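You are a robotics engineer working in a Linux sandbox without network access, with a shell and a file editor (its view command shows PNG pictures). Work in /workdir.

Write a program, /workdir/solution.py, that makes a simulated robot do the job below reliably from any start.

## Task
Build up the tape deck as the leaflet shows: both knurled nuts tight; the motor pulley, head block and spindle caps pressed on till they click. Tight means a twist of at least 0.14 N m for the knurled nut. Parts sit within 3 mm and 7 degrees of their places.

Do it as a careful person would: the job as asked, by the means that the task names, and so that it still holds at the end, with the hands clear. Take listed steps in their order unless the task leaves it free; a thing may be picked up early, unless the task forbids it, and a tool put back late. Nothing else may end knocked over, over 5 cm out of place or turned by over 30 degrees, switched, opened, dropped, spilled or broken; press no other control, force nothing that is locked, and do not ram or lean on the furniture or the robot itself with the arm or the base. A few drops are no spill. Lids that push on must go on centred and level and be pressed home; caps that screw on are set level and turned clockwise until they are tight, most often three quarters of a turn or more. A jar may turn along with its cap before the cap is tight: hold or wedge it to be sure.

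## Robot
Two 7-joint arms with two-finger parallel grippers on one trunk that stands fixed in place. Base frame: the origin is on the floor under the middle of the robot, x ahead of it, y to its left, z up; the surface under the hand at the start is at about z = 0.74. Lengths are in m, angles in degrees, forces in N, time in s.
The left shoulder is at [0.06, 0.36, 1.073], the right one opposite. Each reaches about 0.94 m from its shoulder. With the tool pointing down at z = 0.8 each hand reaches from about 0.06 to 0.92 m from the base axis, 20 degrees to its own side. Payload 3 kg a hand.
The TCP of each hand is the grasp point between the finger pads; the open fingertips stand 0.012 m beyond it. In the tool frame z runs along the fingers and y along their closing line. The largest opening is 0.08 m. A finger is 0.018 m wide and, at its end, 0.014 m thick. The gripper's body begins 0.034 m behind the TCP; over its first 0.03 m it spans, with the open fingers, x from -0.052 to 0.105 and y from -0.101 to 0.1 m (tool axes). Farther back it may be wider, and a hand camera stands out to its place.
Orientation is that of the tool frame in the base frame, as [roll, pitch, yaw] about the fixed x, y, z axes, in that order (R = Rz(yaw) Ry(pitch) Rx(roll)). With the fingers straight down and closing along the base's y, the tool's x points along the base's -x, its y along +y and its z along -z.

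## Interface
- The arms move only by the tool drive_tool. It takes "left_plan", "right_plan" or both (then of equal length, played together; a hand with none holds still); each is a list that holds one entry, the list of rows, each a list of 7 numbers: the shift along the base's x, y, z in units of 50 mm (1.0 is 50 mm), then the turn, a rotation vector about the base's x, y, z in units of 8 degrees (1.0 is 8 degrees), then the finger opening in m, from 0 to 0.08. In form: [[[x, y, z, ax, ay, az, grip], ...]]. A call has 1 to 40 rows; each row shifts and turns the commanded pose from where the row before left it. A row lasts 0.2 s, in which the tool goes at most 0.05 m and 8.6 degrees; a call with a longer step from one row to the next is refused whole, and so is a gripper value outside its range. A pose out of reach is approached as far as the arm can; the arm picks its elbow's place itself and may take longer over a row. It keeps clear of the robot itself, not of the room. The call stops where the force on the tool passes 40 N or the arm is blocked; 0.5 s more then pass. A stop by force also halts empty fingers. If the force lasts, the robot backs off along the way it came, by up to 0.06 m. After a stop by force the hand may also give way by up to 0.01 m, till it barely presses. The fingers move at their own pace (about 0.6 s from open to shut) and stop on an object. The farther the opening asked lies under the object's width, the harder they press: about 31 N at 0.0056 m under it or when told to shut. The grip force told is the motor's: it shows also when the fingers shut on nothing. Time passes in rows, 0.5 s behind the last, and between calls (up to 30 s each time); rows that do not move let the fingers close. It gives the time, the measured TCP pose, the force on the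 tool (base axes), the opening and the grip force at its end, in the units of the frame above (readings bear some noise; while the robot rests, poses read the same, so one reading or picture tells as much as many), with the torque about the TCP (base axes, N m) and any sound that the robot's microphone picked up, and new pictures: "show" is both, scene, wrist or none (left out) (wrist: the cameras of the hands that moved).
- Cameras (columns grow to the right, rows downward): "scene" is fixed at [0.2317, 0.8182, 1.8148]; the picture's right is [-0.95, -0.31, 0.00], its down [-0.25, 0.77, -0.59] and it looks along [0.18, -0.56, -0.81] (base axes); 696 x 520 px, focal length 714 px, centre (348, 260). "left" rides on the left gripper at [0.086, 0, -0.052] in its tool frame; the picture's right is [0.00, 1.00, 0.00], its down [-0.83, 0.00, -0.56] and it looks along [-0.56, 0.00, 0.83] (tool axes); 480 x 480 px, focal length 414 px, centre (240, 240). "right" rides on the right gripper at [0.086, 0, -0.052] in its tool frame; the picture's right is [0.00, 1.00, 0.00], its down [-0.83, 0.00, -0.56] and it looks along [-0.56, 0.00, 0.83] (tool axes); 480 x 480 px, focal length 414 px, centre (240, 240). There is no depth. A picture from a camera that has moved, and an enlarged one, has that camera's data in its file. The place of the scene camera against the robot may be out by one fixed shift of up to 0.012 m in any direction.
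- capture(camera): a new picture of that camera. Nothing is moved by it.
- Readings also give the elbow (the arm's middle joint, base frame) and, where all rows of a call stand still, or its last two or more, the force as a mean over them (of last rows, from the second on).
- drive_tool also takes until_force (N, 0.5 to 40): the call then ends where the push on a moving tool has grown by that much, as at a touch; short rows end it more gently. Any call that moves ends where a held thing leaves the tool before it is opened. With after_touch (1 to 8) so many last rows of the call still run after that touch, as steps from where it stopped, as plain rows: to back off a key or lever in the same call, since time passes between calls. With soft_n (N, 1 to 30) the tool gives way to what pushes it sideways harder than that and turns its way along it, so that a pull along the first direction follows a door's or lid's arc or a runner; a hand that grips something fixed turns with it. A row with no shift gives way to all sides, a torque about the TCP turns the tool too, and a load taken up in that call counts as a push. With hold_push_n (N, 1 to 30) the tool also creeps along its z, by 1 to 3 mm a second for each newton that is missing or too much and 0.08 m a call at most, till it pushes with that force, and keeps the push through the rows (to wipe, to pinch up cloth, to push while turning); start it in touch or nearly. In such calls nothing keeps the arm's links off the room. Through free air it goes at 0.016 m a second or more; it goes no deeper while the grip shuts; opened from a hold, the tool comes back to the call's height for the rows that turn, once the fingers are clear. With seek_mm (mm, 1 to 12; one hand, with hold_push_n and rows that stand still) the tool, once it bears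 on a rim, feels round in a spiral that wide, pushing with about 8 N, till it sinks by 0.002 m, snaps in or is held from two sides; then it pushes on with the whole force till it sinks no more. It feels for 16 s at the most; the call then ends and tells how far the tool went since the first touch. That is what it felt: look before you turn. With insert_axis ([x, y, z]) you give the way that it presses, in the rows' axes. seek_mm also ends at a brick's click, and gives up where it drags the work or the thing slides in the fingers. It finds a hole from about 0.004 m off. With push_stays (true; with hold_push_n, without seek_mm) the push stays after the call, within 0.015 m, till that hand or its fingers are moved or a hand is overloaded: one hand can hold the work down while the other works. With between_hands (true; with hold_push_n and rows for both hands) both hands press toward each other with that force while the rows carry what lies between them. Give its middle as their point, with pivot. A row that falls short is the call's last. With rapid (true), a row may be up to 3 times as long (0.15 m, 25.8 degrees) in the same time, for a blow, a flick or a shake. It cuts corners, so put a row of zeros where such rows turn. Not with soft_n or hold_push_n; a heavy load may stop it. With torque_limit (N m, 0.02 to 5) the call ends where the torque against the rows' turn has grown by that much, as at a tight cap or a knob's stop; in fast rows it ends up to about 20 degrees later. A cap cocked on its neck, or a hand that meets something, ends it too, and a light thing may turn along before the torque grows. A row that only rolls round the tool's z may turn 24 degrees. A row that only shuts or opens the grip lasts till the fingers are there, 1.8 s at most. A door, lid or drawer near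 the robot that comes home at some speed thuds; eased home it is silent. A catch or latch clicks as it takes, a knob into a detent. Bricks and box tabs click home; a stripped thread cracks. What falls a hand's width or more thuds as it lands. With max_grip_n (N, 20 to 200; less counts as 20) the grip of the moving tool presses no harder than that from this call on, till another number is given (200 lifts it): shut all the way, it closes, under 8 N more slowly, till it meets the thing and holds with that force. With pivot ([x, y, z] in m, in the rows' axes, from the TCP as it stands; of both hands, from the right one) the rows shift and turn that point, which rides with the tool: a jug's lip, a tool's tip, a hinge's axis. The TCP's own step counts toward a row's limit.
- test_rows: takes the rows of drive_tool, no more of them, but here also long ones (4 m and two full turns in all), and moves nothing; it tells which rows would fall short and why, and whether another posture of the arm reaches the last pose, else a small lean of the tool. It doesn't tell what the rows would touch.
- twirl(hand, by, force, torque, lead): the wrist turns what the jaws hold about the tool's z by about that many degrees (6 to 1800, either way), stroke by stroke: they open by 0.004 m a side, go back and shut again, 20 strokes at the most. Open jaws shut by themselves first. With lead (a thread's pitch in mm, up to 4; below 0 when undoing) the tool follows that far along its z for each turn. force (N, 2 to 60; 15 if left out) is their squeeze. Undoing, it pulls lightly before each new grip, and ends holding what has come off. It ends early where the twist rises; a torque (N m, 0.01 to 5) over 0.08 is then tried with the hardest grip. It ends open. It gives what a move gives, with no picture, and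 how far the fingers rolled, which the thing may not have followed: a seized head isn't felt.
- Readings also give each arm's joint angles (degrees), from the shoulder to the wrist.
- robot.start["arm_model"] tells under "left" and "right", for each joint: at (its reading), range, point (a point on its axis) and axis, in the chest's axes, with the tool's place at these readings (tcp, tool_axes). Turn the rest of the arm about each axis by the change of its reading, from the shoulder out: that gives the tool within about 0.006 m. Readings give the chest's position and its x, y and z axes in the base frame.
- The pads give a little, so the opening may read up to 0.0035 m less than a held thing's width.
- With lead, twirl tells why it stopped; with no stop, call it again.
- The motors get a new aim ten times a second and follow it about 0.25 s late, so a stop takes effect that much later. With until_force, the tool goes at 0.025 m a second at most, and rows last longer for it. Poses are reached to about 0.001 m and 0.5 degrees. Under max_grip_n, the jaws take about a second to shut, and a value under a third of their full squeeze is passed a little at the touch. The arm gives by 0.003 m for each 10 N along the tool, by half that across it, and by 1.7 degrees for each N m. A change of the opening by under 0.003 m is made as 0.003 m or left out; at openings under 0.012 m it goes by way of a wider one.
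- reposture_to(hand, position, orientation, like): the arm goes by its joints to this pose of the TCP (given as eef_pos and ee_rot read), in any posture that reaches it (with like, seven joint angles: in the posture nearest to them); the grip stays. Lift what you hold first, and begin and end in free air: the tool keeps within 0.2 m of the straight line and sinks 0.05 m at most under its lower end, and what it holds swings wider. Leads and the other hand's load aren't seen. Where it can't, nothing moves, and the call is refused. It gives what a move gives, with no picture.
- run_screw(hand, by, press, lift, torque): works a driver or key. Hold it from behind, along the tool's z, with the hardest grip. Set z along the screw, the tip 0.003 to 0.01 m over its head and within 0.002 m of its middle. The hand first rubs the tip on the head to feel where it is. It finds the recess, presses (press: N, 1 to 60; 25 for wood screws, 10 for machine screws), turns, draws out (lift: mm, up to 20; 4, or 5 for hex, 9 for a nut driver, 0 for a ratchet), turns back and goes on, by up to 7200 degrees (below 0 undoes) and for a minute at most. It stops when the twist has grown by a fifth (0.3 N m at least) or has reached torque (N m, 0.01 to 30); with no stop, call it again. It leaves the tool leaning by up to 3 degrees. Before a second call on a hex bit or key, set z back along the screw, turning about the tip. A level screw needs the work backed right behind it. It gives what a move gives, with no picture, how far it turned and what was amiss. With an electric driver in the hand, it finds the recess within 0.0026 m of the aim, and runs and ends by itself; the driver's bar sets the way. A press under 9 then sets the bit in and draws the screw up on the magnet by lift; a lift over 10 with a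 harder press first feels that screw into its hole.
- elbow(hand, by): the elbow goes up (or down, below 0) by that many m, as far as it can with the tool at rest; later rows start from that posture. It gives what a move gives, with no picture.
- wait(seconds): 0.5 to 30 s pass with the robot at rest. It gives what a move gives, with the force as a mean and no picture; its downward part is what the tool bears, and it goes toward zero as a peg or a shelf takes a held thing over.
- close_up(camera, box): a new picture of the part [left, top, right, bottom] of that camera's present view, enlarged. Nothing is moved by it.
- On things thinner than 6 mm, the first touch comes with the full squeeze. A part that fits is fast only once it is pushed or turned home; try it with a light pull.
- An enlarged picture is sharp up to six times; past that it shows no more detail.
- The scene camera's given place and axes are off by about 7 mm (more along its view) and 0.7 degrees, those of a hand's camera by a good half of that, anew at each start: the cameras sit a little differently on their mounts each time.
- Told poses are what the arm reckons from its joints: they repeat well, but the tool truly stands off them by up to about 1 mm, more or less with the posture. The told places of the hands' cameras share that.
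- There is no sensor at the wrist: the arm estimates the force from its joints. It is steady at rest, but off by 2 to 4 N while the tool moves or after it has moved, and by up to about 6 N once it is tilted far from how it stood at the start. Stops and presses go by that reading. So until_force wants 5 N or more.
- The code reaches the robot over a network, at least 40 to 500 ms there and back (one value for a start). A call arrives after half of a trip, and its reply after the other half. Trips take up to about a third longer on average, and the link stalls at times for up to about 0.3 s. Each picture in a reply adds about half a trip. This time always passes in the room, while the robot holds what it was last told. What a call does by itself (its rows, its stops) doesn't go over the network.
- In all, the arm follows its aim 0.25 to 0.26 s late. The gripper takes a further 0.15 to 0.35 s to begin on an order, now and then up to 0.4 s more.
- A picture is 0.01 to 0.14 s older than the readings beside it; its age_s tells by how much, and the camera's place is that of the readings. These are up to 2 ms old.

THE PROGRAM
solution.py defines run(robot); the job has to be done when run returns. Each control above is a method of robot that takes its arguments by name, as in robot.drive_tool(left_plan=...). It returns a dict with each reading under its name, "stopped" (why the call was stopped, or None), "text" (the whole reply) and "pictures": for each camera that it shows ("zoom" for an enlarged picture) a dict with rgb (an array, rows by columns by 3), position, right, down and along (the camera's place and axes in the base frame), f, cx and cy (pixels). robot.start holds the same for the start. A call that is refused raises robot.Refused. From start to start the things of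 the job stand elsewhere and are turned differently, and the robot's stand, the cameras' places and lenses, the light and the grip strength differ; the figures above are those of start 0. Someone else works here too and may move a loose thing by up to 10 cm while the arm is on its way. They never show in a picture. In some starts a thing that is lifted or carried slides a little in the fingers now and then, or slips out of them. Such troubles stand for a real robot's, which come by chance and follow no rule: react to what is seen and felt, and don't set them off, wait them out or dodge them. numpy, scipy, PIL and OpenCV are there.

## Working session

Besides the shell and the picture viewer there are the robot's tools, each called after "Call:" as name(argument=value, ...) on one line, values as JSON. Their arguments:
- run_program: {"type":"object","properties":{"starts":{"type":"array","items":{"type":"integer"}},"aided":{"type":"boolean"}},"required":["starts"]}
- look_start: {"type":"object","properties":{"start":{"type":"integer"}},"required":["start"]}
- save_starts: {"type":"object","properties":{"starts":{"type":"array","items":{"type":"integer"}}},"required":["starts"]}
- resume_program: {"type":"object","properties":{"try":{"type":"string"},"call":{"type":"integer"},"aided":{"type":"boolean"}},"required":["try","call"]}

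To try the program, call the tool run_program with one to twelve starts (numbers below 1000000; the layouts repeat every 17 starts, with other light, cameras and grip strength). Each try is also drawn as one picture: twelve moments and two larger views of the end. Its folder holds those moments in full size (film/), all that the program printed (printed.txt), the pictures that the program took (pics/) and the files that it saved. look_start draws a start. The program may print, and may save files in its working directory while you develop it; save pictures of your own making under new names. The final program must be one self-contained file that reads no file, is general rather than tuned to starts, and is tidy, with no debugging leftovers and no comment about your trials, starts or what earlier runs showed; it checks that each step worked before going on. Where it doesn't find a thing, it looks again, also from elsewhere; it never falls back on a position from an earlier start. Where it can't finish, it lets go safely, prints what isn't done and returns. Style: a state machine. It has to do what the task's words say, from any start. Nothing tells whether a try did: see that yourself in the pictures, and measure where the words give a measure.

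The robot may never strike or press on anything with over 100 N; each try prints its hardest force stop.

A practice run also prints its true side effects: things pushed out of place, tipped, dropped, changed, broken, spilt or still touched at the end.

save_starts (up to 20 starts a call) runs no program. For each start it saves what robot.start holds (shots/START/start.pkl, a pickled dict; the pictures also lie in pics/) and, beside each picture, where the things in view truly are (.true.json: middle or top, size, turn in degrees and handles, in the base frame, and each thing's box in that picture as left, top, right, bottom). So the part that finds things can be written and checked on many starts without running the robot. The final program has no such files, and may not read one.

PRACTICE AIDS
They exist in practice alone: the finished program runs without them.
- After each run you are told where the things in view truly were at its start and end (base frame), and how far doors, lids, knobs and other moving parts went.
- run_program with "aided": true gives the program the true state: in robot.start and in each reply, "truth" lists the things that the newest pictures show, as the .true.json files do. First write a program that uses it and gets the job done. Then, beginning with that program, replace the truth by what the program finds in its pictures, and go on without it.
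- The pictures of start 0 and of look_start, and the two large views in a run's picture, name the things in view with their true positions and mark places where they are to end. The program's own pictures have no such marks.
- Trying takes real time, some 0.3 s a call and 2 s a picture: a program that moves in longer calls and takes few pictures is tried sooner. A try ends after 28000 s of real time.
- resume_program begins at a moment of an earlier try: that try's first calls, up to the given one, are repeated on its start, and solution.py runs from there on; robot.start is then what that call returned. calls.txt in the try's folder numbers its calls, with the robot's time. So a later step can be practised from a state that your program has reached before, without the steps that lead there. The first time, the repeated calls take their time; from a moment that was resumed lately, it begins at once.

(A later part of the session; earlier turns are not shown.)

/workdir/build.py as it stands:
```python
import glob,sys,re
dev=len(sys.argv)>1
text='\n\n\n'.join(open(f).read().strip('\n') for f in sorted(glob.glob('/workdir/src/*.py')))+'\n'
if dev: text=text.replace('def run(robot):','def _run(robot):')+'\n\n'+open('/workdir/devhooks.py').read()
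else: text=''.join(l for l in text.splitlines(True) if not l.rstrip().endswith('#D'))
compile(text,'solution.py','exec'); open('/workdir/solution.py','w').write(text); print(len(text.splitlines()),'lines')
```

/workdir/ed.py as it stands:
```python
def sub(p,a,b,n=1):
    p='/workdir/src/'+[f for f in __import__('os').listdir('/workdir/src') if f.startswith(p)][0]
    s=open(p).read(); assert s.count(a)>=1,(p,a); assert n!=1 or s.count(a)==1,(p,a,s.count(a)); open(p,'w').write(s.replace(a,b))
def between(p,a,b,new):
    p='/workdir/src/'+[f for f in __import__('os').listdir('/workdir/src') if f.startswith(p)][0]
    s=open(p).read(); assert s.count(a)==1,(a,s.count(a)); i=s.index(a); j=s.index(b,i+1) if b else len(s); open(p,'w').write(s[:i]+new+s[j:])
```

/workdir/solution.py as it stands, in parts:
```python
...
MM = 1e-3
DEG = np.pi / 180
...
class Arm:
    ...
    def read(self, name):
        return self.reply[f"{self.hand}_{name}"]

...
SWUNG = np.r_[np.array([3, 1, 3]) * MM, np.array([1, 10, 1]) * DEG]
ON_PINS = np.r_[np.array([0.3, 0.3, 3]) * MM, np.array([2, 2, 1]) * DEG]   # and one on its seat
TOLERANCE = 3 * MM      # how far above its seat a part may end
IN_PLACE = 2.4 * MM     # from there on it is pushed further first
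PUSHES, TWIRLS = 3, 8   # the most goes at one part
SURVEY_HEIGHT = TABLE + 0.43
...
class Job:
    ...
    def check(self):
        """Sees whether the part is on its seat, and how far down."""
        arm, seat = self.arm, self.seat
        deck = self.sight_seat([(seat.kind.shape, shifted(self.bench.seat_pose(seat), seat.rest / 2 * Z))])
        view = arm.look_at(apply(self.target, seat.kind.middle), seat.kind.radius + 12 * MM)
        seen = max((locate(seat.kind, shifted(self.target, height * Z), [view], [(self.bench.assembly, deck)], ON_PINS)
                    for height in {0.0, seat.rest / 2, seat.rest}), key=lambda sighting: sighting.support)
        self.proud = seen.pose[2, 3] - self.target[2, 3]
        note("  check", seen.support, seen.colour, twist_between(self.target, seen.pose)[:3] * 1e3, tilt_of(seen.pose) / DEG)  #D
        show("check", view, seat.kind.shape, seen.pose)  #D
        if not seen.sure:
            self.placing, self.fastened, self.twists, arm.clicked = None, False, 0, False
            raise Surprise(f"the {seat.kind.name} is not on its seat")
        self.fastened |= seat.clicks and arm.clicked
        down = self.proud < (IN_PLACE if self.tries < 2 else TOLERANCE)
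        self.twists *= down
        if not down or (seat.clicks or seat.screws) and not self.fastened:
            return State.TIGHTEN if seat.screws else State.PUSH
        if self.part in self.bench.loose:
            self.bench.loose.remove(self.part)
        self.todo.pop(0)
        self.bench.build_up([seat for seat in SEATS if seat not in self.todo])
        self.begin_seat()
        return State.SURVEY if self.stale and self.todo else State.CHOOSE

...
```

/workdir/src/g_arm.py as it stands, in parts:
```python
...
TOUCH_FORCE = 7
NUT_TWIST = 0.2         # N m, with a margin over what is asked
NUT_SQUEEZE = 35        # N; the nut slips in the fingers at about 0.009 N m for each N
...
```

```bash
cd /workdir && python - <<'EOF'
from ed import *
sub('g_','NUT_TWIST = 0.2         #','NUT_TWIST = 0.18        #')
EOF
cat src/a_geom.py src/b_shape.py; sed -n 1,148p src/c_models.py
```

```text
"""Builds up the tape deck with a two-armed robot.

The hand cameras fit models of the deck and its parts to picture edges. A state machine takes
the parts in the leaflet's order: find, stand upright if need be, pick, fit on, fasten, check.
"""
from contextlib import suppress
from copy import copy
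from dataclasses import dataclass, field, replace
from enum import Enum, auto
from functools import cache, cached_property, lru_cache, partial
from itertools import islice, product

import cv2
import numpy as np
from scipy import ndimage
from scipy.spatial import Delaunay
from scipy.spatial.transform import Rotation

MM = 1e-3
DEG = np.pi / 180
X, Y, Z = np.eye(3)
HANDS = ("left", "right")


# ---------------------------------------------------------------- geometry

def unit(v):
    v = np.asarray(v, float)
    return v / np.maximum(np.linalg.norm(v, axis=-1, keepdims=True), 1e-12)


def turn(vector):
    """Rotation matrix of a rotation vector."""
    return cv2.Rodrigues(np.asarray(vector, float))[0]


def turn_vector(matrix):
    return Rotation.from_matrix(matrix).as_rotvec()


def turn_between(a, b):
    """The shortest rotation that takes direction a to direction b."""
    axis = np.cross(a, b)
    size = np.linalg.norm(axis)
    if size < 1e-9:
        axis = unit(np.cross(a, X if abs(a[0]) < 0.9 else Y))
        return np.eye(3) if a @ b > 0 else turn(axis * np.pi)
    return turn(axis / size * np.arctan2(size, a @ b))


def angle_between(a, b):
    return float(np.arccos(np.clip(unit(a) @ unit(b), -1, 1)))


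def wrap(angle):
    return (angle + np.pi) % (2 * np.pi) - np.pi


def frame(rotation=None, place=(0, 0, 0)):
    pose = np.eye(4)
    if rotation is not None:
        pose[:3, :3] = rotation
    pose[:3, 3] = place
    return pose


def invert(pose):
    return frame(pose[:3, :3].T, -pose[:3, :3].T @ pose[:3, 3])


def apply(pose, points):
    return np.asarray(points, float) @ pose[:3, :3].T + pose[:3, 3]


def shifted(pose, by):
    return frame(pose[:3, :3], pose[:3, 3] + by)


def nudged(pose, twist):
    """The pose shifted by twist[:3] and turned about its own origin by twist[3:]."""
    return frame(turn(twist[3:]) @ pose[:3, :3], pose[:3, 3] + twist[:3])


def twist_between(start, end):
    return np.r_[end[:3, 3] - start[:3, 3], turn_vector(end[:3, :3] @ start[:3, :3].T)]


def yaw_of(pose):
    return float(np.arctan2(pose[1, 0], pose[0, 0]))


def spread(low, high, step):
    """Middles of equal pieces, none longer than step, between low and high."""
    count = max(1, int(np.ceil(abs(high - low) / step - 1e-9)))
    return low + (high - low) * (np.arange(count) + 0.5) / count


# ---------------------------------------------------------------- shapes

class Shape:
    """A rigid thing as its edges, its coloured skin and the solids that hide what lies behind.

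    Shapes are put together from sizes in mm and answer in m.
    """

    def __init__(self, step):
        self.step = step
        self.edges = np.zeros((0, 14))   # point, tangent, two face normals, rounding, length
        self.walls = np.zeros((0, 7))    # axis point, radius, normal (outward, upward), length
        self.skin = np.zeros((0, 6))     # point, normal
        self.colours = np.zeros(0, "U8")
        self.tubes = np.zeros((0, 6))    # x, y, outer radius, inner radius, bottom, top
        self.boxes = np.zeros((0, 6))    # low corner, high corner

    def _add_edges(self, points, tangent, first, second, length, rounding=0.0):
        rows = np.zeros((len(points), 14))
        rows[:, 0:3], rows[:, 3:6] = np.asarray(points) * MM, tangent
        rows[:, 6:9], rows[:, 9:12] = first, second
        rows[:, 12], rows[:, 13] = rounding * MM, length * MM
        self.edges = np.vstack([self.edges, rows])

    def _add_skin(self, points, normals, colour):
        rows = np.zeros((len(points), 6))
        rows[:, :3], rows[:, 3:] = np.asarray(points) * MM, normals
        self.skin = np.vstack([self.skin, rows])
        self.colours = np.r_[self.colours, [colour] * len(rows)]

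    def _around(self, radius, step, least):
        angles = spread(0, 2 * np.pi, min(step / max(radius, 1e-6), 2 * np.pi / least))
        return np.c_[np.cos(angles), np.sin(angles), np.zeros(len(angles))]

    def ring(self, middle, radius, first=(0, 1), second=(0, 1), weight=1.0):
        """A level circular edge; the two face normals are given as (outward, upward)."""
        out = self._around(radius, self.step, 14)
        self._add_edges(np.array(middle) + radius * out, np.cross(Z, out),
                        first[0] * out + first[1] * Z, second[0] * out + second[1] * Z,
                        weight * 2 * np.pi * radius / len(out))
        return self

    def line(self, start, end, first, second, rounding=0.0, weight=1.0):
        """A straight edge between two faces; a rounded one is given by its core line."""
        start, end = np.array(start, float), np.array(end, float)
        length = np.linalg.norm(end - start)
        along = spread(0, 1, self.step / length)[:, None]
        self._add_edges(start + along * (end - start), unit(end - start), first, second,
                        weight * length / len(along), rounding)
        return self

    def loop(self, corners, normal):
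        """A closed figure drawn on a face."""
        for start, end in zip(corners, corners[1:] + corners[:1]):
            self.line(start, end, normal, normal)
        return self

    def patch(self, low, high, normal, colour):
        """A flat coloured rectangle."""
        axes = [spread(a, b, 2 * self.step) for a, b in zip(low, high)]
        self._add_skin(np.stack(np.meshgrid(*axes), -1).reshape(-1, 3), normal, colour)
        return self

    def lathe(self, profile, at=(0, 0, 0), bore=0.0):
        """A round body. Its profile, (radius, height, colour onward), runs out, up and back in."""
        at = np.array(at, float)
        corners = np.array([corner[:2] for corner in profile], float)
        sides = np.diff(corners, axis=0)
        lengths = np.linalg.norm(sides, axis=1)
        normals = np.c_[sides[:, 1], -sides[:, 0]] / lengths[:, None]
        for i, (radius, height) in enumerate(corners):
            before, after = max(i - 1, 0), min(i, len(sides) - 1)
            if radius > 0:
                crowded = min(lengths[before], lengths[after]) < 1.2
                self.ring(at + height * Z, radius, normals[before], normals[after],
                          0.6 if crowded else 1.0)
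        for i, (side, length, normal) in enumerate(zip(sides, lengths, normals)):
            if normal[0] > 0.3:
                spots = corners[i] + spread(0, 1, 0.7 * self.step / length)[:, None] * side
                rows = [(*(at + h * Z) * MM, r * MM, *normal, length / len(spots) * MM)
                        for r, h in spots]
                self.walls = np.vstack([self.walls, rows])
                tube = (at[0], at[1], corners[i:i + 2, 0].min() - 0.15, bore,
                        at[2] + corners[i, 1] + 0.02, at[2] + corners[i + 1, 1] - 0.02)
                self.tubes = np.vstack([self.tubes, np.array(tube) * MM])
            if len(profile[i]) > 2 and length > 1.2:
                for radius, height in corners[i] + spread(0, 1, 2 * self.step / length)[:, None] * side:
                    out = self._around(radius, 2 * self.step, 6)
                    self._add_skin(at + radius * out + height * Z,
                                   normal[0] * out + normal[1] * Z, profile[i][2])
        return self

    def prism(self, corners, bottom, top, upright_edges=True):
        """The edges of an upright prism over anticlockwise corners."""
        corners = np.c_[np.array(corners, float), np.zeros(len(corners))]
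        ends = np.roll(corners, -1, axis=0)
        normals = unit(np.cross(ends - corners, Z))
        for i, (start, end) in enumerate(zip(corners, ends)):
            self.line(start + top * Z, end + top * Z, normals[i], Z)
            if bottom < top:
                self.line(start + bottom * Z, end + bottom * Z, normals[i], -Z)
                if upright_edges:
                    self.line(start + bottom * Z, start + top * Z, normals[i - 1], normals[i])
        return self

    def block(self, low, high, rounding=0.0, colour=None):
        """A box with sharp or rounded edges."""
        low, high = np.array(low, float), np.array(high, float)
        core, axes = np.array([low + rounding, high - rounding]), np.eye(3)
        for a, b, c in ((0, 1, 2), (1, 2, 0), (2, 0, 1)):
            for i, j in ((0, 0), (0, 1), (1, 0), (1, 1)):
                start = core[i, b] * axes[b] + core[j, c] * axes[c]
                self.line(start + core[0, a] * axes[a], start + core[1, a] * axes[a],
                          (2 * i - 1) * axes[b], (2 * j - 1) * axes[c], rounding)
            for side, face in ((-1, low), (1, high)) if colour else ():
                corners = core.copy()
                corners[:, a] = face[a]
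                self.patch(corners[0], corners[1], side * axes[a], colour)
        return self.solid(low + 0.3 * rounding, high - 0.3 * rounding)

    def solid(self, low, high):
        """A box that only hides things."""
        self.boxes = np.vstack([self.boxes, np.r_[np.array(low) + 0.1, np.array(high) - 0.1] * MM])
        return self

    def joined(self, other, offset):
        """This shape with another one set on it."""
        shape, (x, y, z) = Shape(self.step), offset
        shape.edges = np.vstack([self.edges, other.edges + np.r_[offset, np.zeros(11)]])
        shape.walls = np.vstack([self.walls, other.walls + np.r_[offset, np.zeros(4)]])
        shape.tubes = np.vstack([self.tubes, other.tubes + (x, y, 0, 0, z, z)])
        shape.boxes = np.vstack([self.boxes, other.boxes + np.r_[offset, offset]])
        return shape

    @cached_property
    def hulls(self):
        """The corners of each solid."""
        around = self._around(1, 1, 20)
        return [np.array(list(product(*box.reshape(2, 3).T))) for box in self.boxes] + [
            np.vstack([(x, y, z) + radius * around for z in (bottom, top)])
            for x, y, radius, _, bottom, top in self.tubes]

    def hides(self, points, eye):
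        """Which of the points lie behind this shape, seen from the eye."""
        rays = eye - points
        rays = np.where(np.abs(rays) < 1e-9, 1e-9, rays)
        hidden = np.zeros(len(points), bool)
        if len(self.tubes):
            x, y, outer, inner, bottom, top = self.tubes.T
            ends = (bottom - points[:, 2:]) / rays[:, 2:], (top - points[:, 2:]) / rays[:, 2:]
            near, far = np.maximum(np.minimum(*ends), 0), np.minimum(np.maximum(*ends), 1)
            dx, dy, rx, ry = points[:, :1] - x, points[:, 1:2] - y, rays[:, :1], rays[:, 1:2]
            closest = np.minimum(np.maximum(-(dx * rx + dy * ry) / (rx * rx + ry * ry), near), far)
            at_closest, at_near, at_far = (np.hypot(dx + t * rx, dy + t * ry)
                                           for t in (closest, near, far))
            hidden |= ((near < far) & (at_closest < outer)
                       & (np.maximum(at_near, at_far) > inner)).any(1)
        if len(self.boxes):
            ends = [(corner - points[:, None]) / rays[:, None]
                    for corner in (self.boxes[:, :3], self.boxes[:, 3:])]
            near, far = np.minimum(*ends).max(2), np.maximum(*ends).min(2)
            hidden |= (np.maximum(near, 0) < np.minimum(far, 1)).any(1)
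        return hidden

    def outline(self, eye):
        """Points, tangents and lengths of the edges and silhouettes that the eye sees."""
        edges = self.edges
        sight = unit(eye - edges[:, :3])
        first, second = ((sight * edges[:, k:k + 3]).sum(1) > 0.03 for k in (6, 9))
        shown = np.where(edges[:, 12] > 0, first != second, first | second)
        edges, sight = edges[shown], sight[shown]
        outward = unit(np.cross(edges[:, 3:6], sight))
        outward *= np.sign((outward * (edges[:, 6:9] + edges[:, 9:12])).sum(1))[:, None]
        rows = [np.c_[edges[:, :3] + edges[:, 12:13] * outward, edges[:, 3:6], edges[:, 13]]]
        offset = eye - self.walls[:, :3]
        radius, out, up, length = self.walls[:, 3:].T
        cosine = (radius - up * offset[:, 2] / out) / np.maximum(np.hypot(*offset[:, :2].T), 1e-9)
        for side in (-1, 1):
            angle = np.arctan2(offset[:, 1], offset[:, 0]) + side * np.arccos(np.clip(cosine, -1, 1))
            radial = np.c_[np.cos(angle), np.sin(angle), np.zeros(len(angle))]
            rows.append(np.c_[self.walls[:, :3] + radius[:, None] * radial,
                              out[:, None] * Z - up[:, None] * radial, length][np.abs(cosine) < 1])
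        rows = np.vstack(rows)
        rows = rows[~self.hides(rows[:, :3], eye)]
        return rows[:, :3], rows[:, 3:6], rows[:, 6]

    def surface(self, eye):
        """Points and colours of the skin that faces the eye."""
        facing = (unit(eye - self.skin[:, :3]) * self.skin[:, 3:]).sum(1) > 0.25
        points, colours = self.skin[facing, :3], self.colours[facing]
        shown = ~self.hides(points, eye)
        return points[shown], colours[shown]


# ---------------------------------------------------------------- the things, measured in mm

TABLE = 0.7407      # as the arms reckon it, which sag a little

# The camera on its nominal mount, in the tool frame.
CAMERA = frame(np.c_[Y, unit((-0.8269, 0, -0.5623)), unit((-0.5623, 0, 0.8269))], (0.086, 0, -0.052))


def finger_poses(tool, opening):
    """Frames in the middle of both gripping faces; the second finger is the first, mirrored."""
    return (tool @ frame(None, (0, opening / 2, 0)),
            tool @ frame(np.diag([1.0, -1.0, 1.0]), (0, -opening / 2, 0)))


FINGER_SHADE = Shape(1).solid((-10.5, -2, -7), (10.5, 15.5, 13)).solid((-12, 5, -40), (12, 28, -4))

# The deck's frame lies about in the middle of its foot; y points to the reels.
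DECK_TOP = 36.0
PINS = {  # x, y, radius and height of the post, height of the pin
    "flywheel": (22, -39, 6, 2, 28), "idler": (22, 7.2, 6, 4, 26), "motor": (22, 33.4, 7, 3, 15),
    "stud 1": (-86, -47, 7, 22, 38), "stud 2": (86, -47, 7, 22, 38),
    "guide 1": (-113, -2, 6, 27, 48), "guide 2": (113, -2, 6, 27, 48),
    "reel 1": (-84, 53, 8, 18, 54), "reel 2": (84, 53, 8, 18, 54),
}


def pin_profile(foot, tip, radius=2.45):
    return [(radius, foot, "steel"), (radius, tip - 0.85), (radius - 0.85, tip), (0, tip)]


def deck_shape():
    shape = Shape(2.0).prism([(-125.6, -82.5), (125.6, -82.5), (125.6, 84.4), (-125.6, 84.4)],
                             DECK_TOP, DECK_TOP)
    shape.edges[:, 13] *= 0.4
    for name, (x, y, radius, post, tip) in PINS.items():
        if name.startswith("stud"):
            angles = np.arange(6) * np.pi / 3 + np.pi / 2
            shape.prism(np.c_[x + radius * np.cos(angles), y + radius * np.sin(angles)],
                        DECK_TOP, DECK_TOP + post)
            shape.tubes = np.vstack([shape.tubes, np.array(
                [x, y, 0.84 * radius, 0, DECK_TOP + 0.02, DECK_TOP + post - 0.02]) * MM])
            shape.lathe(pin_profile(post, tip), (x, y, DECK_TOP))
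        else:
            shape.lathe([(radius, 0, "brass"), (radius, post, "brass")] + pin_profile(post, tip),
                        (x, y, DECK_TOP))
    for x, y in ((119.2, 77.9), (-119.2, 77.9), (119.2, -76.1), (-119.2, -76.1), (5, 50.9), (39, 50.9)):
        shape.ring((x, y, DECK_TOP + 0.2), 2.4)
    return shape.solid((-128, -86, 0), (128, 86, DECK_TOP - 0.2))


DECK = deck_shape()


def head_block_shape():
    shape = Shape(1.2).block((-17.85, -8.85, 0), (17.85, 8.85, 21.8), 1.5, "black")
    for side, seam in ((-1, 10.9), (1, 12)):
        shape.line((-17, 8.85, seam), (17, 8.85, seam), Y, Y, weight=0.5)
        for x in (-17.85, 17.85):
            shape.line((x, -8, seam), (x, 8, seam), unit(x * X), unit(x * X), weight=0.5)
        shape.block((9 * side - 5.6, -12.95, 5.2), (9 * side + 5.6, -8, 17.2), 0.8, "steel")
        shape.ring((11 * side, 0, 0), 2.6, (0, -1), (0, -1))
    shape.loop([(-15, -7.25, 21.8), (15, -7.25, 21.8), (15, -4.05, 21.8), (-15, -4.05, 21.8)], Z)
    shape.colours[(shape.skin[:, 5] > 0.9) & (np.abs(shape.skin[:, 1] + 5.6 * MM) < 1.8 * MM)] = "yellow"
    return shape


PLATE_TOP = 5.0
PINCH_PIN, HEAD_PINS = (22, -8), ((-43, 11), (-21, 11))


def plate_shape():
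    corners = [(92.2 * sx + 5.8 * np.cos(angle), 16.2 * sy + 5.8 * np.sin(angle))
               for k, (sx, sy) in enumerate(((1, 1), (-1, 1), (-1, -1), (1, -1)))
               for angle in (k + np.linspace(0, 1, 4)) * np.pi / 2]
    shape = Shape(2.0).prism(corners, 0, PLATE_TOP, upright_edges=False)
    shape.solid((-97, -21.7, 0), (97, 21.7, PLATE_TOP))
    shape.patch((-96, -22, PLATE_TOP), (96, 22, PLATE_TOP), Z, "blue")
    for x, y, radius in ((-86, 0, 2.8), (86, 0, 2.8), (22, 8, 5.6)):
        shape.ring((x, y, PLATE_TOP), radius)
    shape.lathe(pin_profile(0, 21), (*PINCH_PIN, PLATE_TOP))
    for pin in HEAD_PINS:
        shape.lathe(pin_profile(0, 9, 1.9), (*pin, PLATE_TOP))
    return shape


@dataclass(eq=False)
class Grip:
    """Where the fingers can take a part: along a line midway between two faces."""
    width: float
    start: np.ndarray
    end: np.ndarray
    across: np.ndarray = None   # the way that the fingers shut; any, about a round part

    @cached_property
    def line(self):
        """Points on the line, one for each mm."""
        along = spread(0, 1, MM / np.linalg.norm(self.end - self.start))[:, None]
        return self.start + along * (self.end - self.start)


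def grip(width, start, end, across=None):
    return Grip(width * MM, np.array(start) * MM, np.array(end) * MM, across)


@dataclass(eq=False)
class Kind:
    """A kind of part. Its frame lies in the middle of its foot as it is to stand on the deck."""
    name: str
    shape: Shape
    height: float
    grips: tuple = ()
    topple: float = 0.0     # the tilt from which it no longer falls back onto its foot
    round: bool = True
    reversible: bool = False

    @property
    def middle(self):
        return self.height / 2 * Z

    @cached_property
    def points(self):
        return self.shape.edges[:, :3]

    @cached_property
    def radius(self):
        return float(np.linalg.norm(self.points[:, :2], axis=1).max())

    def bottom(self, pose):
        """The height of its lowest point."""
        return float(apply(pose, self.points)[:, 2].min())

    def tilt(self, upward):
        """Its tilt when its axis has this upward part."""
        return np.arccos(np.clip(np.abs(upward) if self.reversible else upward, -1, 1))


def turned_part(name, step, topple, waists, profile, reversible=False):
    """A round part. The fingers take it by a waist, (lowest z, highest z, width), or by its ends."""
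    shape, height = Shape(step).lathe([(2.7, 0.9), *profile], bore=profile[-1][0]), profile[-1][1]
    grips = [grip(width, low * Z, high * Z) for low, high, width in waists]
    grips.append(grip(height, (-3.5, 0, height / 2), (3.5, 0, height / 2), Z))
    return Kind(name, shape, height * MM, tuple(grips), topple * DEG, reversible=reversible)


PULLEY = turned_part("motor pulley", 0.8, 35, ((14.5, 23.5, 12), (0.5, 13, 15.8)), [
    (3.3, 0, "brass"), (7.4, 0), (7.9, 0.5, "brass"), (7.9, 12.9), (6.1, 14, "brass"), (6.1, 23.2),
    (5.4, 23.9, "brass"), (0, 23.9)])
FLYWHEEL = turned_part("flywheel", 1.5, 70, ((16, 45, 9.8), (0, 14, 54.6)), [
```

```bash
cd /workdir && sed -n 200,251p src/c_models.py; cat src/d_fit.py; sed -n 1,229p src/e_search.py
```

```text
    *(seat(REEL, PINS[name], 18, 36) for name in ("reel 1", "reel 2")),
    *(seat(CAP, PINS[name], 44, 10, 1.5, clicks=True) for name in ("reel 1", "reel 2")),
)


def board_shape(pegs, bars=()):
    shape = Shape(3.0).block((-155, -85, 0), (155, 85, BOARD_TOP), colour="wood")
    shape.step = 1.0
    for peg in pegs:
        shape.lathe([(1.8, 0, "wood"), (1.8, 7, "wood"), (0, 7)], (*peg, BOARD_TOP))
    for x in bars:
        shape.block((x - 5, 0, BOARD_TOP), (x + 5, 70, BOARD_TOP + 12), colour="wood")
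    return shape


BOARD_TOP = 10.0
PLAIN_BOARD = board_shape(())
BOARDS = (board_shape([(-45, -45), (10, -45), (65, -45), (120, -45), (135, 35)]),
          board_shape([(-115, -45), (-55, -45), (110, -45)], (-60, 60)))


def leaflet_shape():
    """The leaflet's frame lies in the middle of its foot line; its printed face looks along -x."""
    shape = Shape(4.0)
    heights = [*range(0, 130, 10), *range(130, 313, 26)]
    for low, high in zip(heights, heights[1:]):
        shape.solid((0.5, -212, low - 0.2), (90, 212, high))
    for height, half_width in ((0, 210), (7, 203), (93, 203)):
        shape.line((0, -half_width, height), (0, half_width, height), -X, -X)
    for y in (-210, -203, 203, 210):
        shape.line((0, y, 0), (0, y, 200), -X, -X)
    return shape


LEAFLET, LEAFLET_LEAN = leaflet_shape(), frame(turn(32 * DEG * Y))

# Till the bench is known, the hands stay above this.
UNSEEN = Shape(1).solid((200, -700, 0), (760, 700, 150)).solid((760, -700, 0), (1200, 700, 280))

# Well beside the boards other things may stand; the hands stay above them.
CLUTTER = Shape(1).solid((-350, 235, 0), (450, 600, 90))

# Ranges of log(red / green), log(green / blue) and brightness under the lights that occur.
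COLOURS = {
    "black": ((0.03, 0.32), (0.03, 0.34), (0, 95)), "blue": ((-0.8, 0.05), (-0.6, -0.03), (20, 255)),
    "brass": ((0.12, 0.6), (0.58, 2.0), (20, 255)), "green": ((-0.4, -0.02), (0.2, 0.5), (40, 200)),
    "red": ((0.55, 3.0), (-0.1, 0.7), (15, 255)), "steel": ((-0.06, 0.25), (-0.06, 0.31), (50, 255)),
    "white": ((-0.06, 0.24), (-0.06, 0.32), (110, 255)), "yellow": ((0.0, 0.22), (0.42, 1.5), (90, 255)),
    "wood": ((0.15, 0.45), (0.28, 0.7), (60, 255)),
}


# ---------------------------------------------------------------- fitting shapes to pictures

EDGE_CONTRAST = 0.035
BLACK_LEVEL = 24
MOUNT_FREEDOM = np.r_[3 * MM, 3 * MM, 6 * MM, np.full(3, 0.5 * DEG)]


@dataclass(eq=False)
class Mount:
    """How a hand's camera truly sits, against where it is told to sit."""
    error: np.ndarray = field(default_factory=frame)


class View:
    """One picture, with the pose of its camera and of the fingers in front of it."""

    def __init__(self, picture, mount, opening):
        self.rgb = np.ascontiguousarray(picture["rgb"])
        self.f, self.middle = picture["f"], np.array([picture["cx"], picture["cy"]]) - 0.5
        u, _, vt = np.linalg.svd(np.c_[picture["right"], picture["down"], picture["along"]])
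        self.told = frame(u @ vt, picture["position"])
        self.mount, self.opening = mount, opening
        self._levels = {}

    @property
    def pose(self):
        return self.told @ self.mount.error

    @property
    def tool(self):
        return self.told @ invert(CAMERA)

    @property
    def eye(self):
        return self.pose[:3, 3]

    def taken_from(self, tool):
        """The same picture, had the tool stood there."""
        view = copy(self)
        view.told = tool @ CAMERA
        return view

    def project(self, points):
        """Pixels and depths of points in the base frame."""
        local = apply(invert(self.pose), points)
        depth = np.maximum(local[..., 2], 1e-3)
        return self.middle + self.f * local[..., :2] / depth[..., None], depth

    def inside(self, pixels, border=0.0):
        size = np.array(self.rgb.shape[1::-1]) - 1
        return ((pixels >= border) & (pixels <= size - border)).all(-1)

    def finger_blockers(self):
        return [(FINGER_SHADE, pose) for pose in finger_poses(self.tool, self.opening)]

    def open_to(self, points, blockers=()):
        """Which points are hidden neither by the fingers nor by the blockers, (shape, pose)."""
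        shown = np.ones(len(points), bool)
        for shape, pose in [*blockers, *self.finger_blockers()]:
            local = invert(pose)
            shown &= ~shape.hides(apply(local, points), apply(local, self.eye))
        return shown

    def mask(self, blockers, height):
        """255 for the pixels that the fingers and the blockers leave free above that height."""
        mask = np.full(self.rgb.shape[:2], 255, np.uint8)
        for shape, pose in [*blockers, *self.finger_blockers()]:
            for corners in (apply(pose, hull) for hull in shape.hulls):
                if corners[:, 2].max() > height:
                    pixels = self.project(corners)[0].clip(-2e4, 2e4)
                    cv2.fillConvexPoly(mask, cv2.convexHull(pixels.astype(np.int32)), 0)
        return mask

    def level(self, blur):
        """The picture, blurred by about so many pixels."""
        key = int(round(2 * np.log2(max(blur, 0.7))))
        if key not in self._levels:
            self._levels[key] = cv2.GaussianBlur(self.rgb, (0, 0), 2 ** (key / 2))
        return self._levels[key]


def sample(image, pixels):
    return cv2.remap(image, pixels.astype(np.float32), None, cv2.INTER_LINEAR,
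                     borderMode=cv2.BORDER_REPLICATE).astype(np.float32)


@dataclass
class Trace:
    """A shape's outline in one view."""
    points: np.ndarray      # in the base frame
    pixels: np.ndarray
    normals: np.ndarray     # across the outline, in the picture
    across: np.ndarray      # the same direction in the base frame
    lengths: np.ndarray     # of outline that each point stands for, in m
    scale: np.ndarray       # m per pixel


def trace(shape, pose, view, blockers=()):
    points, tangents, lengths = shape.outline(apply(invert(pose), view.eye))
    points, tangents = apply(pose, points), tangents @ pose[:3, :3].T
    pixels, depth = view.project(points)
    across = np.cross(tangents, unit(points - view.eye))
    foreshortening = np.linalg.norm(across, axis=1)
    keep = view.inside(pixels, 2) & (foreshortening > 0.15) & (depth > 0.02)
    keep[keep] = view.open_to(points[keep], blockers)
    across = unit(across[keep])
    flat = across @ view.pose[:3, :2]
    size = np.linalg.norm(flat, axis=1)
    return Trace(points[keep], pixels[keep], flat / size[:, None], across,
                 (lengths * foreshortening)[keep], depth[keep] * size / view.f)


def edges_near(view, line, reach):
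    """The three clearest picture edges across each point of a trace: offsets in m, strengths."""
    scale = float(np.median(line.scale))
    step = max(0.6, reach / scale / 9)
    count = max(4, int(np.ceil(reach / scale / step))) + 2
    steps = np.arange(-count, count + 1) * step
    image = view.level(0.8 * step)
    pixels = line.pixels[:, None] + steps[:, None] * line.normals[:, None]
    along = line.normals[:, None, ::-1] * (1, -1) * max(1.3 * step, min(4.0, 0.25 * MM / scale))
    before, middle, after = (sample(image, pixels + k * along) for k in (-1, 0, 1))
    profile = (before + middle + after) / 3
    rise, brightness = profile[:, 2:] - profile[:, :-2], profile[:, 2:-2] + BLACK_LEVEL
    slope = np.linalg.norm(rise, axis=2)
    left, centre, right = slope[:, :-2], slope[:, 1:-1], slope[:, 2:]
    contrast = np.linalg.norm(rise[:, 1:-1] / brightness, axis=2)
    sideways = np.linalg.norm((after - before)[:, 2:-2] / brightness, axis=2) * step / np.linalg.norm(along[0])
    strength = contrast ** 2 / (contrast ** 2 + EDGE_CONTRAST ** 2 + 4 * sideways ** 2)
    strength *= (centre > left) & (centre >= right) & view.inside(pixels[:, 2:-2])
    offsets = steps[2:-2] + step * 0.5 * (right - left) / np.maximum(2 * centre - left - right, 1e-6)
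    best = np.argsort(-strength * (1 + contrast), axis=1)[:, :3]
    strength = np.take_along_axis(strength, best, 1)
    offsets = np.take_along_axis(offsets, best, 1) * (strength > 0)
    return offsets * line.scale[:, None], strength


@dataclass
class Fit:
    pose: np.ndarray
    support: float          # share of the outline that lies on picture edges
    length: float           # of the outline in view, in m
    shifts: np.ndarray      # by which each view would have the thing elsewhere

    @property
    def evidence(self):
        return (self.support - 0.4) * self.length


def refine(shape, pose, views, reaches, freedom, blockers=(), slack=0.5 * MM, pivot=(0, 0, 0), mounts=()):
    """Draws a pose onto the picture edges, searching ever less far (reaches, in m).

    freedom is how far the pose may be off along and about each base axis, turning about
    the pivot; slack is how far the views may disagree with each other. The given camera mounts
    are corrected as well.
    """
    to_shape = frame(None, -np.array(pivot))
    pose = start = pose @ invert(to_shape)
    count = len(views)
    shifts = np.zeros((count, 3))
    first_mount = 6 + 3 * count
    stiffness = np.diag(np.r_[np.asarray(freedom, float), np.full(3 * count, slack),
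                              np.tile(MOUNT_FREEDOM, len(mounts))] ** -2.0)
    support = length = 0.0
    for reach in reaches:
        rows = []
        for i, view in enumerate(views):
            line = trace(shape, shifted(pose, shifts[i]) @ to_shape, view, blockers)
            if len(line.points) < 4:
                continue
            slopes = np.zeros((len(line.points), len(stiffness)))
            slopes[:, :3] = slopes[:, 6 + 3 * i:9 + 3 * i] = line.across
            slopes[:, 3:6] = np.cross(line.points - pose[:3, 3] - shifts[i], line.across)
            sight = line.points.mean(0) - view.eye
            size_doubt = sight * (0.15 * line.scale[0] + 0.03 * MM) / np.linalg.norm(line.points.std(0))
            stiffness[6 + 3 * i:9 + 3 * i, 6 + 3 * i:9 + 3 * i] = np.linalg.inv(
                slack ** 2 * np.eye(3) + np.outer(size_doubt, size_doubt))
            if view.mount in mounts:
                column = first_mount + 6 * mounts.index(view.mount)
                slopes[:, column:column + 6] = -np.c_[
                    line.across @ view.told[:3, :3],
                    np.cross(line.points - view.eye, line.across) @ view.told[:3, :3]]
            rows.append((slopes, *edges_near(view, line, reach), line.lengths,
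                         np.hypot(0.45 * line.scale, 0.1 * MM)))
        if not rows:
            return Fit(pose @ to_shape, 0.0, 0.0, shifts)
        slopes, offsets, strength, lengths, noise = (np.concatenate(part) for part in zip(*rows))
        so_far = np.concatenate([twist_between(start, pose), shifts.ravel(),
                                 *(twist_between(frame(), mount.error) for mount in mounts)])
        step = np.zeros(len(so_far))
        for width in reach * np.geomspace(0.6, 0.15, 6):
            blur = np.maximum(noise, width)[:, None]
            match = strength * np.exp(-0.5 * ((offsets - (slopes @ step)[:, None]) / blur) ** 2)
            match /= match.sum(1, keepdims=True) + 0.15
            weights = match.sum(1) * lengths / (4 * MM) / blur[:, 0] ** 2
            aims = (match * offsets).sum(1) / np.maximum(match.sum(1), 1e-9)
            step = np.linalg.solve(slopes.T @ (weights[:, None] * slopes) + stiffness,
                                   slopes.T @ (weights * aims) - stiffness @ so_far)
        pose, shifts = nudged(pose, step[:6]), shifts + step[6:first_mount].reshape(-1, 3)
        for mount, twist in zip(mounts, step[first_mount:].reshape(-1, 6)):
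            mount.error = nudged(mount.error, twist)
        misses = (offsets - (slopes @ step)[:, None]) / (2 * noise[:, None])
        length = float(lengths.sum())
        support = float((strength * np.exp(-0.5 * misses ** 2)).max(1) @ lengths) / length
    return Fit(pose @ to_shape, support, length, shifts)


# ---------------------------------------------------------------- searching pictures

DIRECTIONS = 12
ROUGH_FREEDOM = np.r_[np.full(3, 4 * MM), np.full(3, 12 * DEG)]


class Grid:
    """Square cells over a piece of a level plane."""

    def __init__(self, low, high, cell):
        self.low, self.cell = np.array(low[:2], float), cell
        self.size = tuple(np.round((np.array(high[:2]) - self.low) / cell).astype(int) + 1)

    def index(self, points):
        return np.rint((np.asarray(points)[..., :2] - self.low) / self.cell).astype(int)

    def place(self, index):
        return self.low + np.asarray(index) * self.cell

    def points(self, height):
        x, y = (low + self.cell * np.arange(count) for low, count in zip(self.low, self.size))
        return np.stack(np.broadcast_arrays(x[:, None], y[None, :], height), -1)


def laid_flat(view, grid, height, blockers=()):
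    """The view's logarithm laid on a level plane, and which cells it shows."""
    pixels, depth = view.project(grid.points(height))
    blur = 0.5 * grid.cell * view.f / float(np.median(depth))
    return (np.log(sample(view.level(blur), pixels) + BLACK_LEVEL),
            (sample(view.mask(blockers, height), pixels) > 250) & view.inside(pixels, 1))


def edge_maps(flat, contrast, tolerance):
    """For each direction, how clear an edge across it lies within tolerance cells of each cell."""
    dx, dy = (cv2.Sobel(flat, cv2.CV_32F, k, 1 - k, scale=0.25) for k in (0, 1))
    xx, xy, yy = (dx * dx).sum(2), (dx * dy).sum(2), (dy * dy).sum(2)
    power = xx + yy
    cosine, sine = (xx - yy) / (power + 1e-9), 2 * xy / (power + 1e-9)
    strength = power / (power + contrast ** 2)
    maps = []
    for angle in np.arange(DIRECTIONS) * 2 * np.pi / DIRECTIONS:
        agreement = np.maximum(cosine * np.cos(angle) + sine * np.sin(angle), 0).astype(np.float32)
        maps.append(cv2.dilate(strength * agreement ** 3, np.ones((2 * tolerance + 1,) * 2)))
    return np.array(maps)


def direction_of(tangents):
    """The number of the edge map for each of these level tangents."""
    across = np.arctan2(tangents[..., 0], -tangents[..., 1])
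    return np.rint(across / np.pi * DIRECTIONS).astype(int) % DIRECTIONS


def peaks(values, count, apart):
    """The cells of the highest local peaks."""
    values = values.astype(np.float32)
    cells = np.argwhere(values >= cv2.dilate(values, np.ones((2 * apart + 1,) * 2)))
    return [tuple(cell) for cell in cells[np.argsort(-values[tuple(cells.T)])[:count]]]


def find_figures(views, area, height, strokes, yaws, count):
    """The likeliest poses of a level figure of strokes, (start, end, weight), at that height."""
    points, tangents, weights = (np.array(column) for column in zip(*(
        (start + s * (end - start), end - start, weight) for start, end, weight in strokes
        for s in spread(0, 1, 15 * MM / np.linalg.norm(end - start)))))
    size = np.linalg.norm(points, axis=1).max()
    grid = Grid(area[0] - size, area[1] + size, 3 * MM)
    maps = np.zeros((DIRECTIONS, *grid.size), np.float32)
    for view in views:
        flat, shown = laid_flat(view, grid, height)
        maps = np.maximum(maps, edge_maps(flat, 0.15, 1) * shown)
    maps -= maps.mean(0)
    border = int(size / grid.cell)
    rows, columns = np.array(grid.size) - 2 * border - 2
    best, best_yaw = np.full((rows, columns), -np.inf), np.zeros((rows, columns))
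    for yaw in yaws:
        rotation = turn(yaw * Z)
        cells = np.rint((points @ rotation.T)[:, :2] / grid.cell).astype(int) + border + 1
        score = sum(weight * maps[k, i:i + rows, j:j + columns] for weight, k, (i, j)
                    in zip(weights.astype(np.float32), direction_of(tangents @ rotation.T), cells))
        best_yaw[score > best] = yaw
        best = np.maximum(best, score)
    return [frame(turn(best_yaw[cell] * Z), (*grid.place(np.add(cell, border + 1)), height))
            for cell in peaks(best, count, 8)]


def find_rectangles(views, area, top, half_sides, count):
    """The likeliest poses of a thing with a rectangular top; each also turned half round."""
    corners = np.array([(1, 1, 0), (-1, 1, 0), (-1, -1, 0), (1, -1, 0)]) * (*half_sides, 0) * MM
    strokes = [(start, end, 1) for start, end in zip(corners, np.roll(corners, 1, 0))]
    return [pose @ frame(turn(yaw * Z)) for pose in find_figures(
        views, area, top, strokes, np.arange(-90, 90, 1.5) * DEG, count) for yaw in (0, np.pi)]


def colour_fit(rgb, ranges):
    """How well these picture values lie within the ranges of a colour, from 0 to 1."""
    red, green, blue = np.moveaxis(np.log(rgb + 12), -1, 0)
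    values = np.stack([red - green, green - blue, rgb.mean(-1)], -1)
    outside = np.maximum(np.maximum(ranges[..., 0] - values, values - ranges[..., 1]), 0)
    return np.exp(-0.5 * ((outside / (0.06, 0.08, 22)) ** 2).sum(-1))


def colour_share(shape, poses, views, blockers):
    """How much of a shape's skin has its colours in these views, each with its own pose."""
    fits = []
    for pose, view in zip(poses, views):
        points, colours = shape.surface(apply(invert(pose), view.eye))
        points = apply(pose, points)
        pixels = view.project(points)[0]
        shown = view.inside(pixels) & view.open_to(points, blockers)
        if shown.any():
            ranges = np.array([COLOURS[colour] for colour in colours[shown]])
            fits.extend(colour_fit(sample(view.level(1), pixels[None, shown])[0], ranges))
    return float(np.mean(fits)) if fits else 0.0


def coloured_lumps(views, grid, heights, colour, blockers, count):
    """The largest clouds of points in space that nearly all views show in this colour."""
    votes = []
    for height in heights:
        flats = [laid_flat(view, grid, height, blockers) for view in views]
        votes.append(sum(colour_fit(np.exp(flat) - BLACK_LEVEL, np.array(COLOURS[colour])) * shown
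                         for flat, shown in flats) / (sum(shown for _, shown in flats) + 0.3))
    labels, _ = ndimage.label(np.array(votes) > 0.8)
    points, sizes = np.array([grid.points(height) for height in heights]), np.bincount(labels.ravel())[1:]
    return [points[labels == i + 1] for i in np.argsort(-sizes)[:count] if sizes[i] > 100]


def busy_spots(views, grid, height, blockers, count):
    """Places on a level plane where edges of several directions meet."""
    total, seen = np.zeros(grid.size, np.float32), np.zeros(grid.size, np.float32)
    for view in views:
        flat, shown = laid_flat(view, grid, height, blockers)
        shown = cv2.erode(shown.astype(np.uint8), np.ones((5, 5)))
        dx, dy = (cv2.Sobel(flat, cv2.CV_32F, k, 1 - k, scale=0.25) for k in (0, 1))
        xx, xy, yy = (dx * dx).sum(2), (dx * dy).sum(2), (dy * dy).sum(2)
        xx, xy, yy = (cv2.GaussianBlur(shown * part / (xx + yy + 0.2 ** 2), (0, 0), 6 * MM / grid.cell)
                      for part in (xx, xy, yy))
        total += shown * (xx + yy - np.hypot(xx - yy, 2 * xy))
        seen += shown
    busy = cv2.GaussianBlur(total / np.maximum(seen, 1), (0, 0), 2)
    return [grid.place(cell) for cell in peaks(busy, count, int(9 * MM / grid.cell)) if busy[cell] > 0.04]


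@cache
def attitudes(kind):
    """The ways that a kind may lie: rotations, and how high its middle then is."""
    def turned(tips, count):
        return [turn(yaw * Z) @ turn(np.array(tip) * DEG)
                for tip in tips for yaw in np.arange(count) * 2 * np.pi / count]

    if not kind.round:
        rotations = turned([0 * X, 90 * X, -90 * X, 180 * X, 90 * Y, -90 * Y], 24) + turned(
            [27 * X, -27 * X, 27 * Y, -27 * Y], 18)
    elif kind.reversible:
        rotations = turned([0 * X], 1) + turned([35 * X, 60 * X], 10) + turned([90 * X], 24)[:12]
    else:
        rotations = (turned([0 * X, 180 * X], 1) + turned([28 * X, 58 * X, 120 * X, 148 * X], 12)
                     + turned([90 * X], 24))
    rotations = np.array(rotations)
    return rotations, -((kind.points - kind.middle) @ rotations[:, 2].T).min(0)


@cache
def aspect(kind, polar, azimuth):
    """A fixed number of outline and skin points, about the middle, as seen from that way (degrees)."""
    eye = kind.middle + 0.3 * turn(azimuth * DEG * Z) @ turn(polar * DEG * Y) @ Z
    points, tangents, lengths = kind.shape.outline(eye)
    lengths = lengths * np.linalg.norm(np.cross(tangents, unit(eye - points)), axis=1)
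    chosen = np.searchsorted(np.cumsum(lengths), spread(0, lengths.sum(), lengths.sum() / 48))
    skin, colours = kind.shape.surface(eye)
    some = np.linspace(0, len(skin) - 1, 16).astype(int)
    names = list(COLOURS)
    return (np.r_[points[chosen], skin[some]] - kind.middle, tangents[chosen],
            [names.index(colour) for colour in colours[some]], lengths.sum())


def worth(support, colour):
    """What a mm of outline counts for, when so much of edges and colours agrees."""
    return support * (0.35 + 0.65 * colour) - 0.27


class Patch:
    """The views of the surroundings of a spot, laid flat, to try parts in all attitudes there."""

    def __init__(self, views, spot, radius, ground, blockers):
        self.spot, self.ground, self.level = np.array(spot[:2]), ground, ground + 10 * MM
        self.grid = Grid(self.spot - radius - 65 * MM, self.spot + radius + 65 * MM, MM)
        self.reach = int(radius / MM)
        self.views, self.windows = views, []
        ranges = np.array(list(COLOURS.values()), np.float32)[:, None, None]
        for view in views:
            flat, shown = laid_flat(view, self.grid, self.level, blockers)
            colours = colour_fit(np.exp(flat[::2, ::2]) - BLACK_LEVEL, ranges).repeat(2, 1).repeat(2, 2)
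            maps = np.r_[np.where(shown, edge_maps(flat, 0.14, 1), 0.35),
                         np.where(shown, colours[:, :flat.shape[0], :flat.shape[1]], 0.6)]
            self.windows.append(np.lib.stride_tricks.sliding_window_view(
                (255 * maps).astype(np.uint8), (2 * self.reach + 1,) * 2, (1, 2)))

    def guesses(self, kind, count):
        """The best (worth, pose) for a kind of part, each in another attitude."""
        rotations, heights = attitudes(kind)
        middles = np.c_[np.tile(self.spot, (len(heights), 1)), self.ground + heights]
        total = 0.0
        for view, windows in zip(self.views, self.windows):
            sight = np.einsum("hji,hj->hi", rotations, unit(view.eye - middles))
            polar = np.rint(np.arccos(sight[:, 2].clip(-1, 1)) / (10 * DEG)).astype(int) * 10
            azimuth = np.arctan2(sight[:, 1], sight[:, 0])
            spin = Rotation.from_rotvec((azimuth * kind.round)[:, None] * Z).as_matrix()
            azimuth = np.rint(azimuth / (20 * DEG)).astype(int) * 20 * (not kind.round)
            points, tangents, colours, lengths = (
                np.array(column) for column in zip(*map(partial(aspect, kind), polar, azimuth)))
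            to_base = (rotations @ spin).transpose(0, 2, 1)
            rays, tangents = points @ to_base + middles[:, None] - view.eye, tangents @ to_base
            rays = rays / rays[..., 2:]
            tangents = tangents - rays[:, :tangents.shape[1]] * tangents[..., 2:]
            cells = self.grid.index(view.eye + rays * (self.level - view.eye[2])) - self.reach
            cells = cells.clip(0, windows.shape[1] - 1)
            found = windows[np.c_[direction_of(tangents), DIRECTIONS + colours], cells[..., 0], cells[..., 1]]
            support, colour = (part.sum(1, dtype=np.uint16) / np.float32(255 * part.shape[1])
                               for part in np.split(found, [tangents.shape[1]], 1))
            total = total + worth(support, colour) * np.sqrt(lengths)[:, None, None]
        best = total.reshape(len(total), -1).max(1) / len(self.views)
        guesses = []
        for i in np.argsort(-best)[:count]:
            offset = (np.array(np.unravel_index(total[i].argmax(), total[i].shape)) - self.reach) * MM
            guesses.append((best[i], frame(rotations[i], middles[i] + (*offset, 0) - rotations[i] @ kind.middle)))
        return guesses
```

```bash
cd /workdir && python - <<'EOF'
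from ed import *
sub('j_','''        self.twists *= down
''','''        if not down:
            self.twists = 0
''')
sub('j_','''ON_PINS = np.r_[np.array([0.3, 0.3, 3]) * MM, np.array([2, 2, 1]) * DEG]   # and one on its seat
TOLERANCE = 3 * MM      # how far above its seat a part may end
IN_PLACE = 2.4 * MM     # from there on it is pushed further first
''','''ON_PINS = np.r_[np.array([0.3, 0.3, 3]) * MM, np.array([2, 2, 1]) * DEG]   # how a fitted part may sit
TOLERANCE = 3 * MM      # how far above its seat a part may end
IN_PLACE = 2.4 * MM     # a part that stands higher than this is first pushed further
''')
EOF
python build.py && cat > tidy.py <<'EOF'
import ast,re,collections
s=open('/workdir/solution.py').read(); t=ast.parse(s)
print('long',[(i+1,len(l)) for i,l in enumerate(s.splitlines()) if len(l)>120])
print('dev',[l for l in s.splitlines() if re.search(r'#D|\bnote\(|\bshow\(|checkpoint|open\(|truth',l)])
words=collections.Counter(re.findall(r'\w+',s))
names=set()
for n in ast.walk(t):
    if isinstance(n,(ast.FunctionDef,ast.ClassDef)): names.add(n.name)
    if isinstance(n,ast.Name) and isinstance(n.ctx,ast.Store): names.add(n.id)
    if isinstance(n,ast.Attribute) and isinstance(n.ctx,ast.Store): names.add(n.attr)
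    if isinstance(n,ast.alias): names.add(n.asname or n.name)
print('once',[n for n in names if words[n]<2])
for f in ast.walk(t):
    if isinstance(f,ast.FunctionDef):
        st={n.id for n in ast.walk(f) if isinstance(n,ast.Name) and isinstance(n.ctx,ast.Store)}|{a.arg for a in f.args.args}
        ld={n.id for n in ast.walk(f) if isinstance(n,ast.Name) and isinstance(n.ctx,ast.Load)}
        if st-ld-{'_','self'}: print('unused in',f.name,st-ld-{'_','self'})
import builtins
g={n.id for n in ast.walk(t) if isinstance(n,ast.Name) and isinstance(n.ctx,ast.Load)}
args={a.arg for n in ast.walk(t) if isinstance(n,ast.arguments) for a in n.args+n.kwonlyargs+[x for x in (n.vararg,n.kwarg) if x]}|{n.name for n in ast.walk(t) if isinstance(n,ast.ExceptHandler)}
print('undefined',g-names-args-set(dir(builtins)))
EOF
python tidy.py; cp solution.py sol_036.py
```

```text
2417 lines
long []
dev []
once ['push', 'review', 'inspect', 'choose', 'tighten', 'recover', 'LEANING', 'survey']
undefined set()
```

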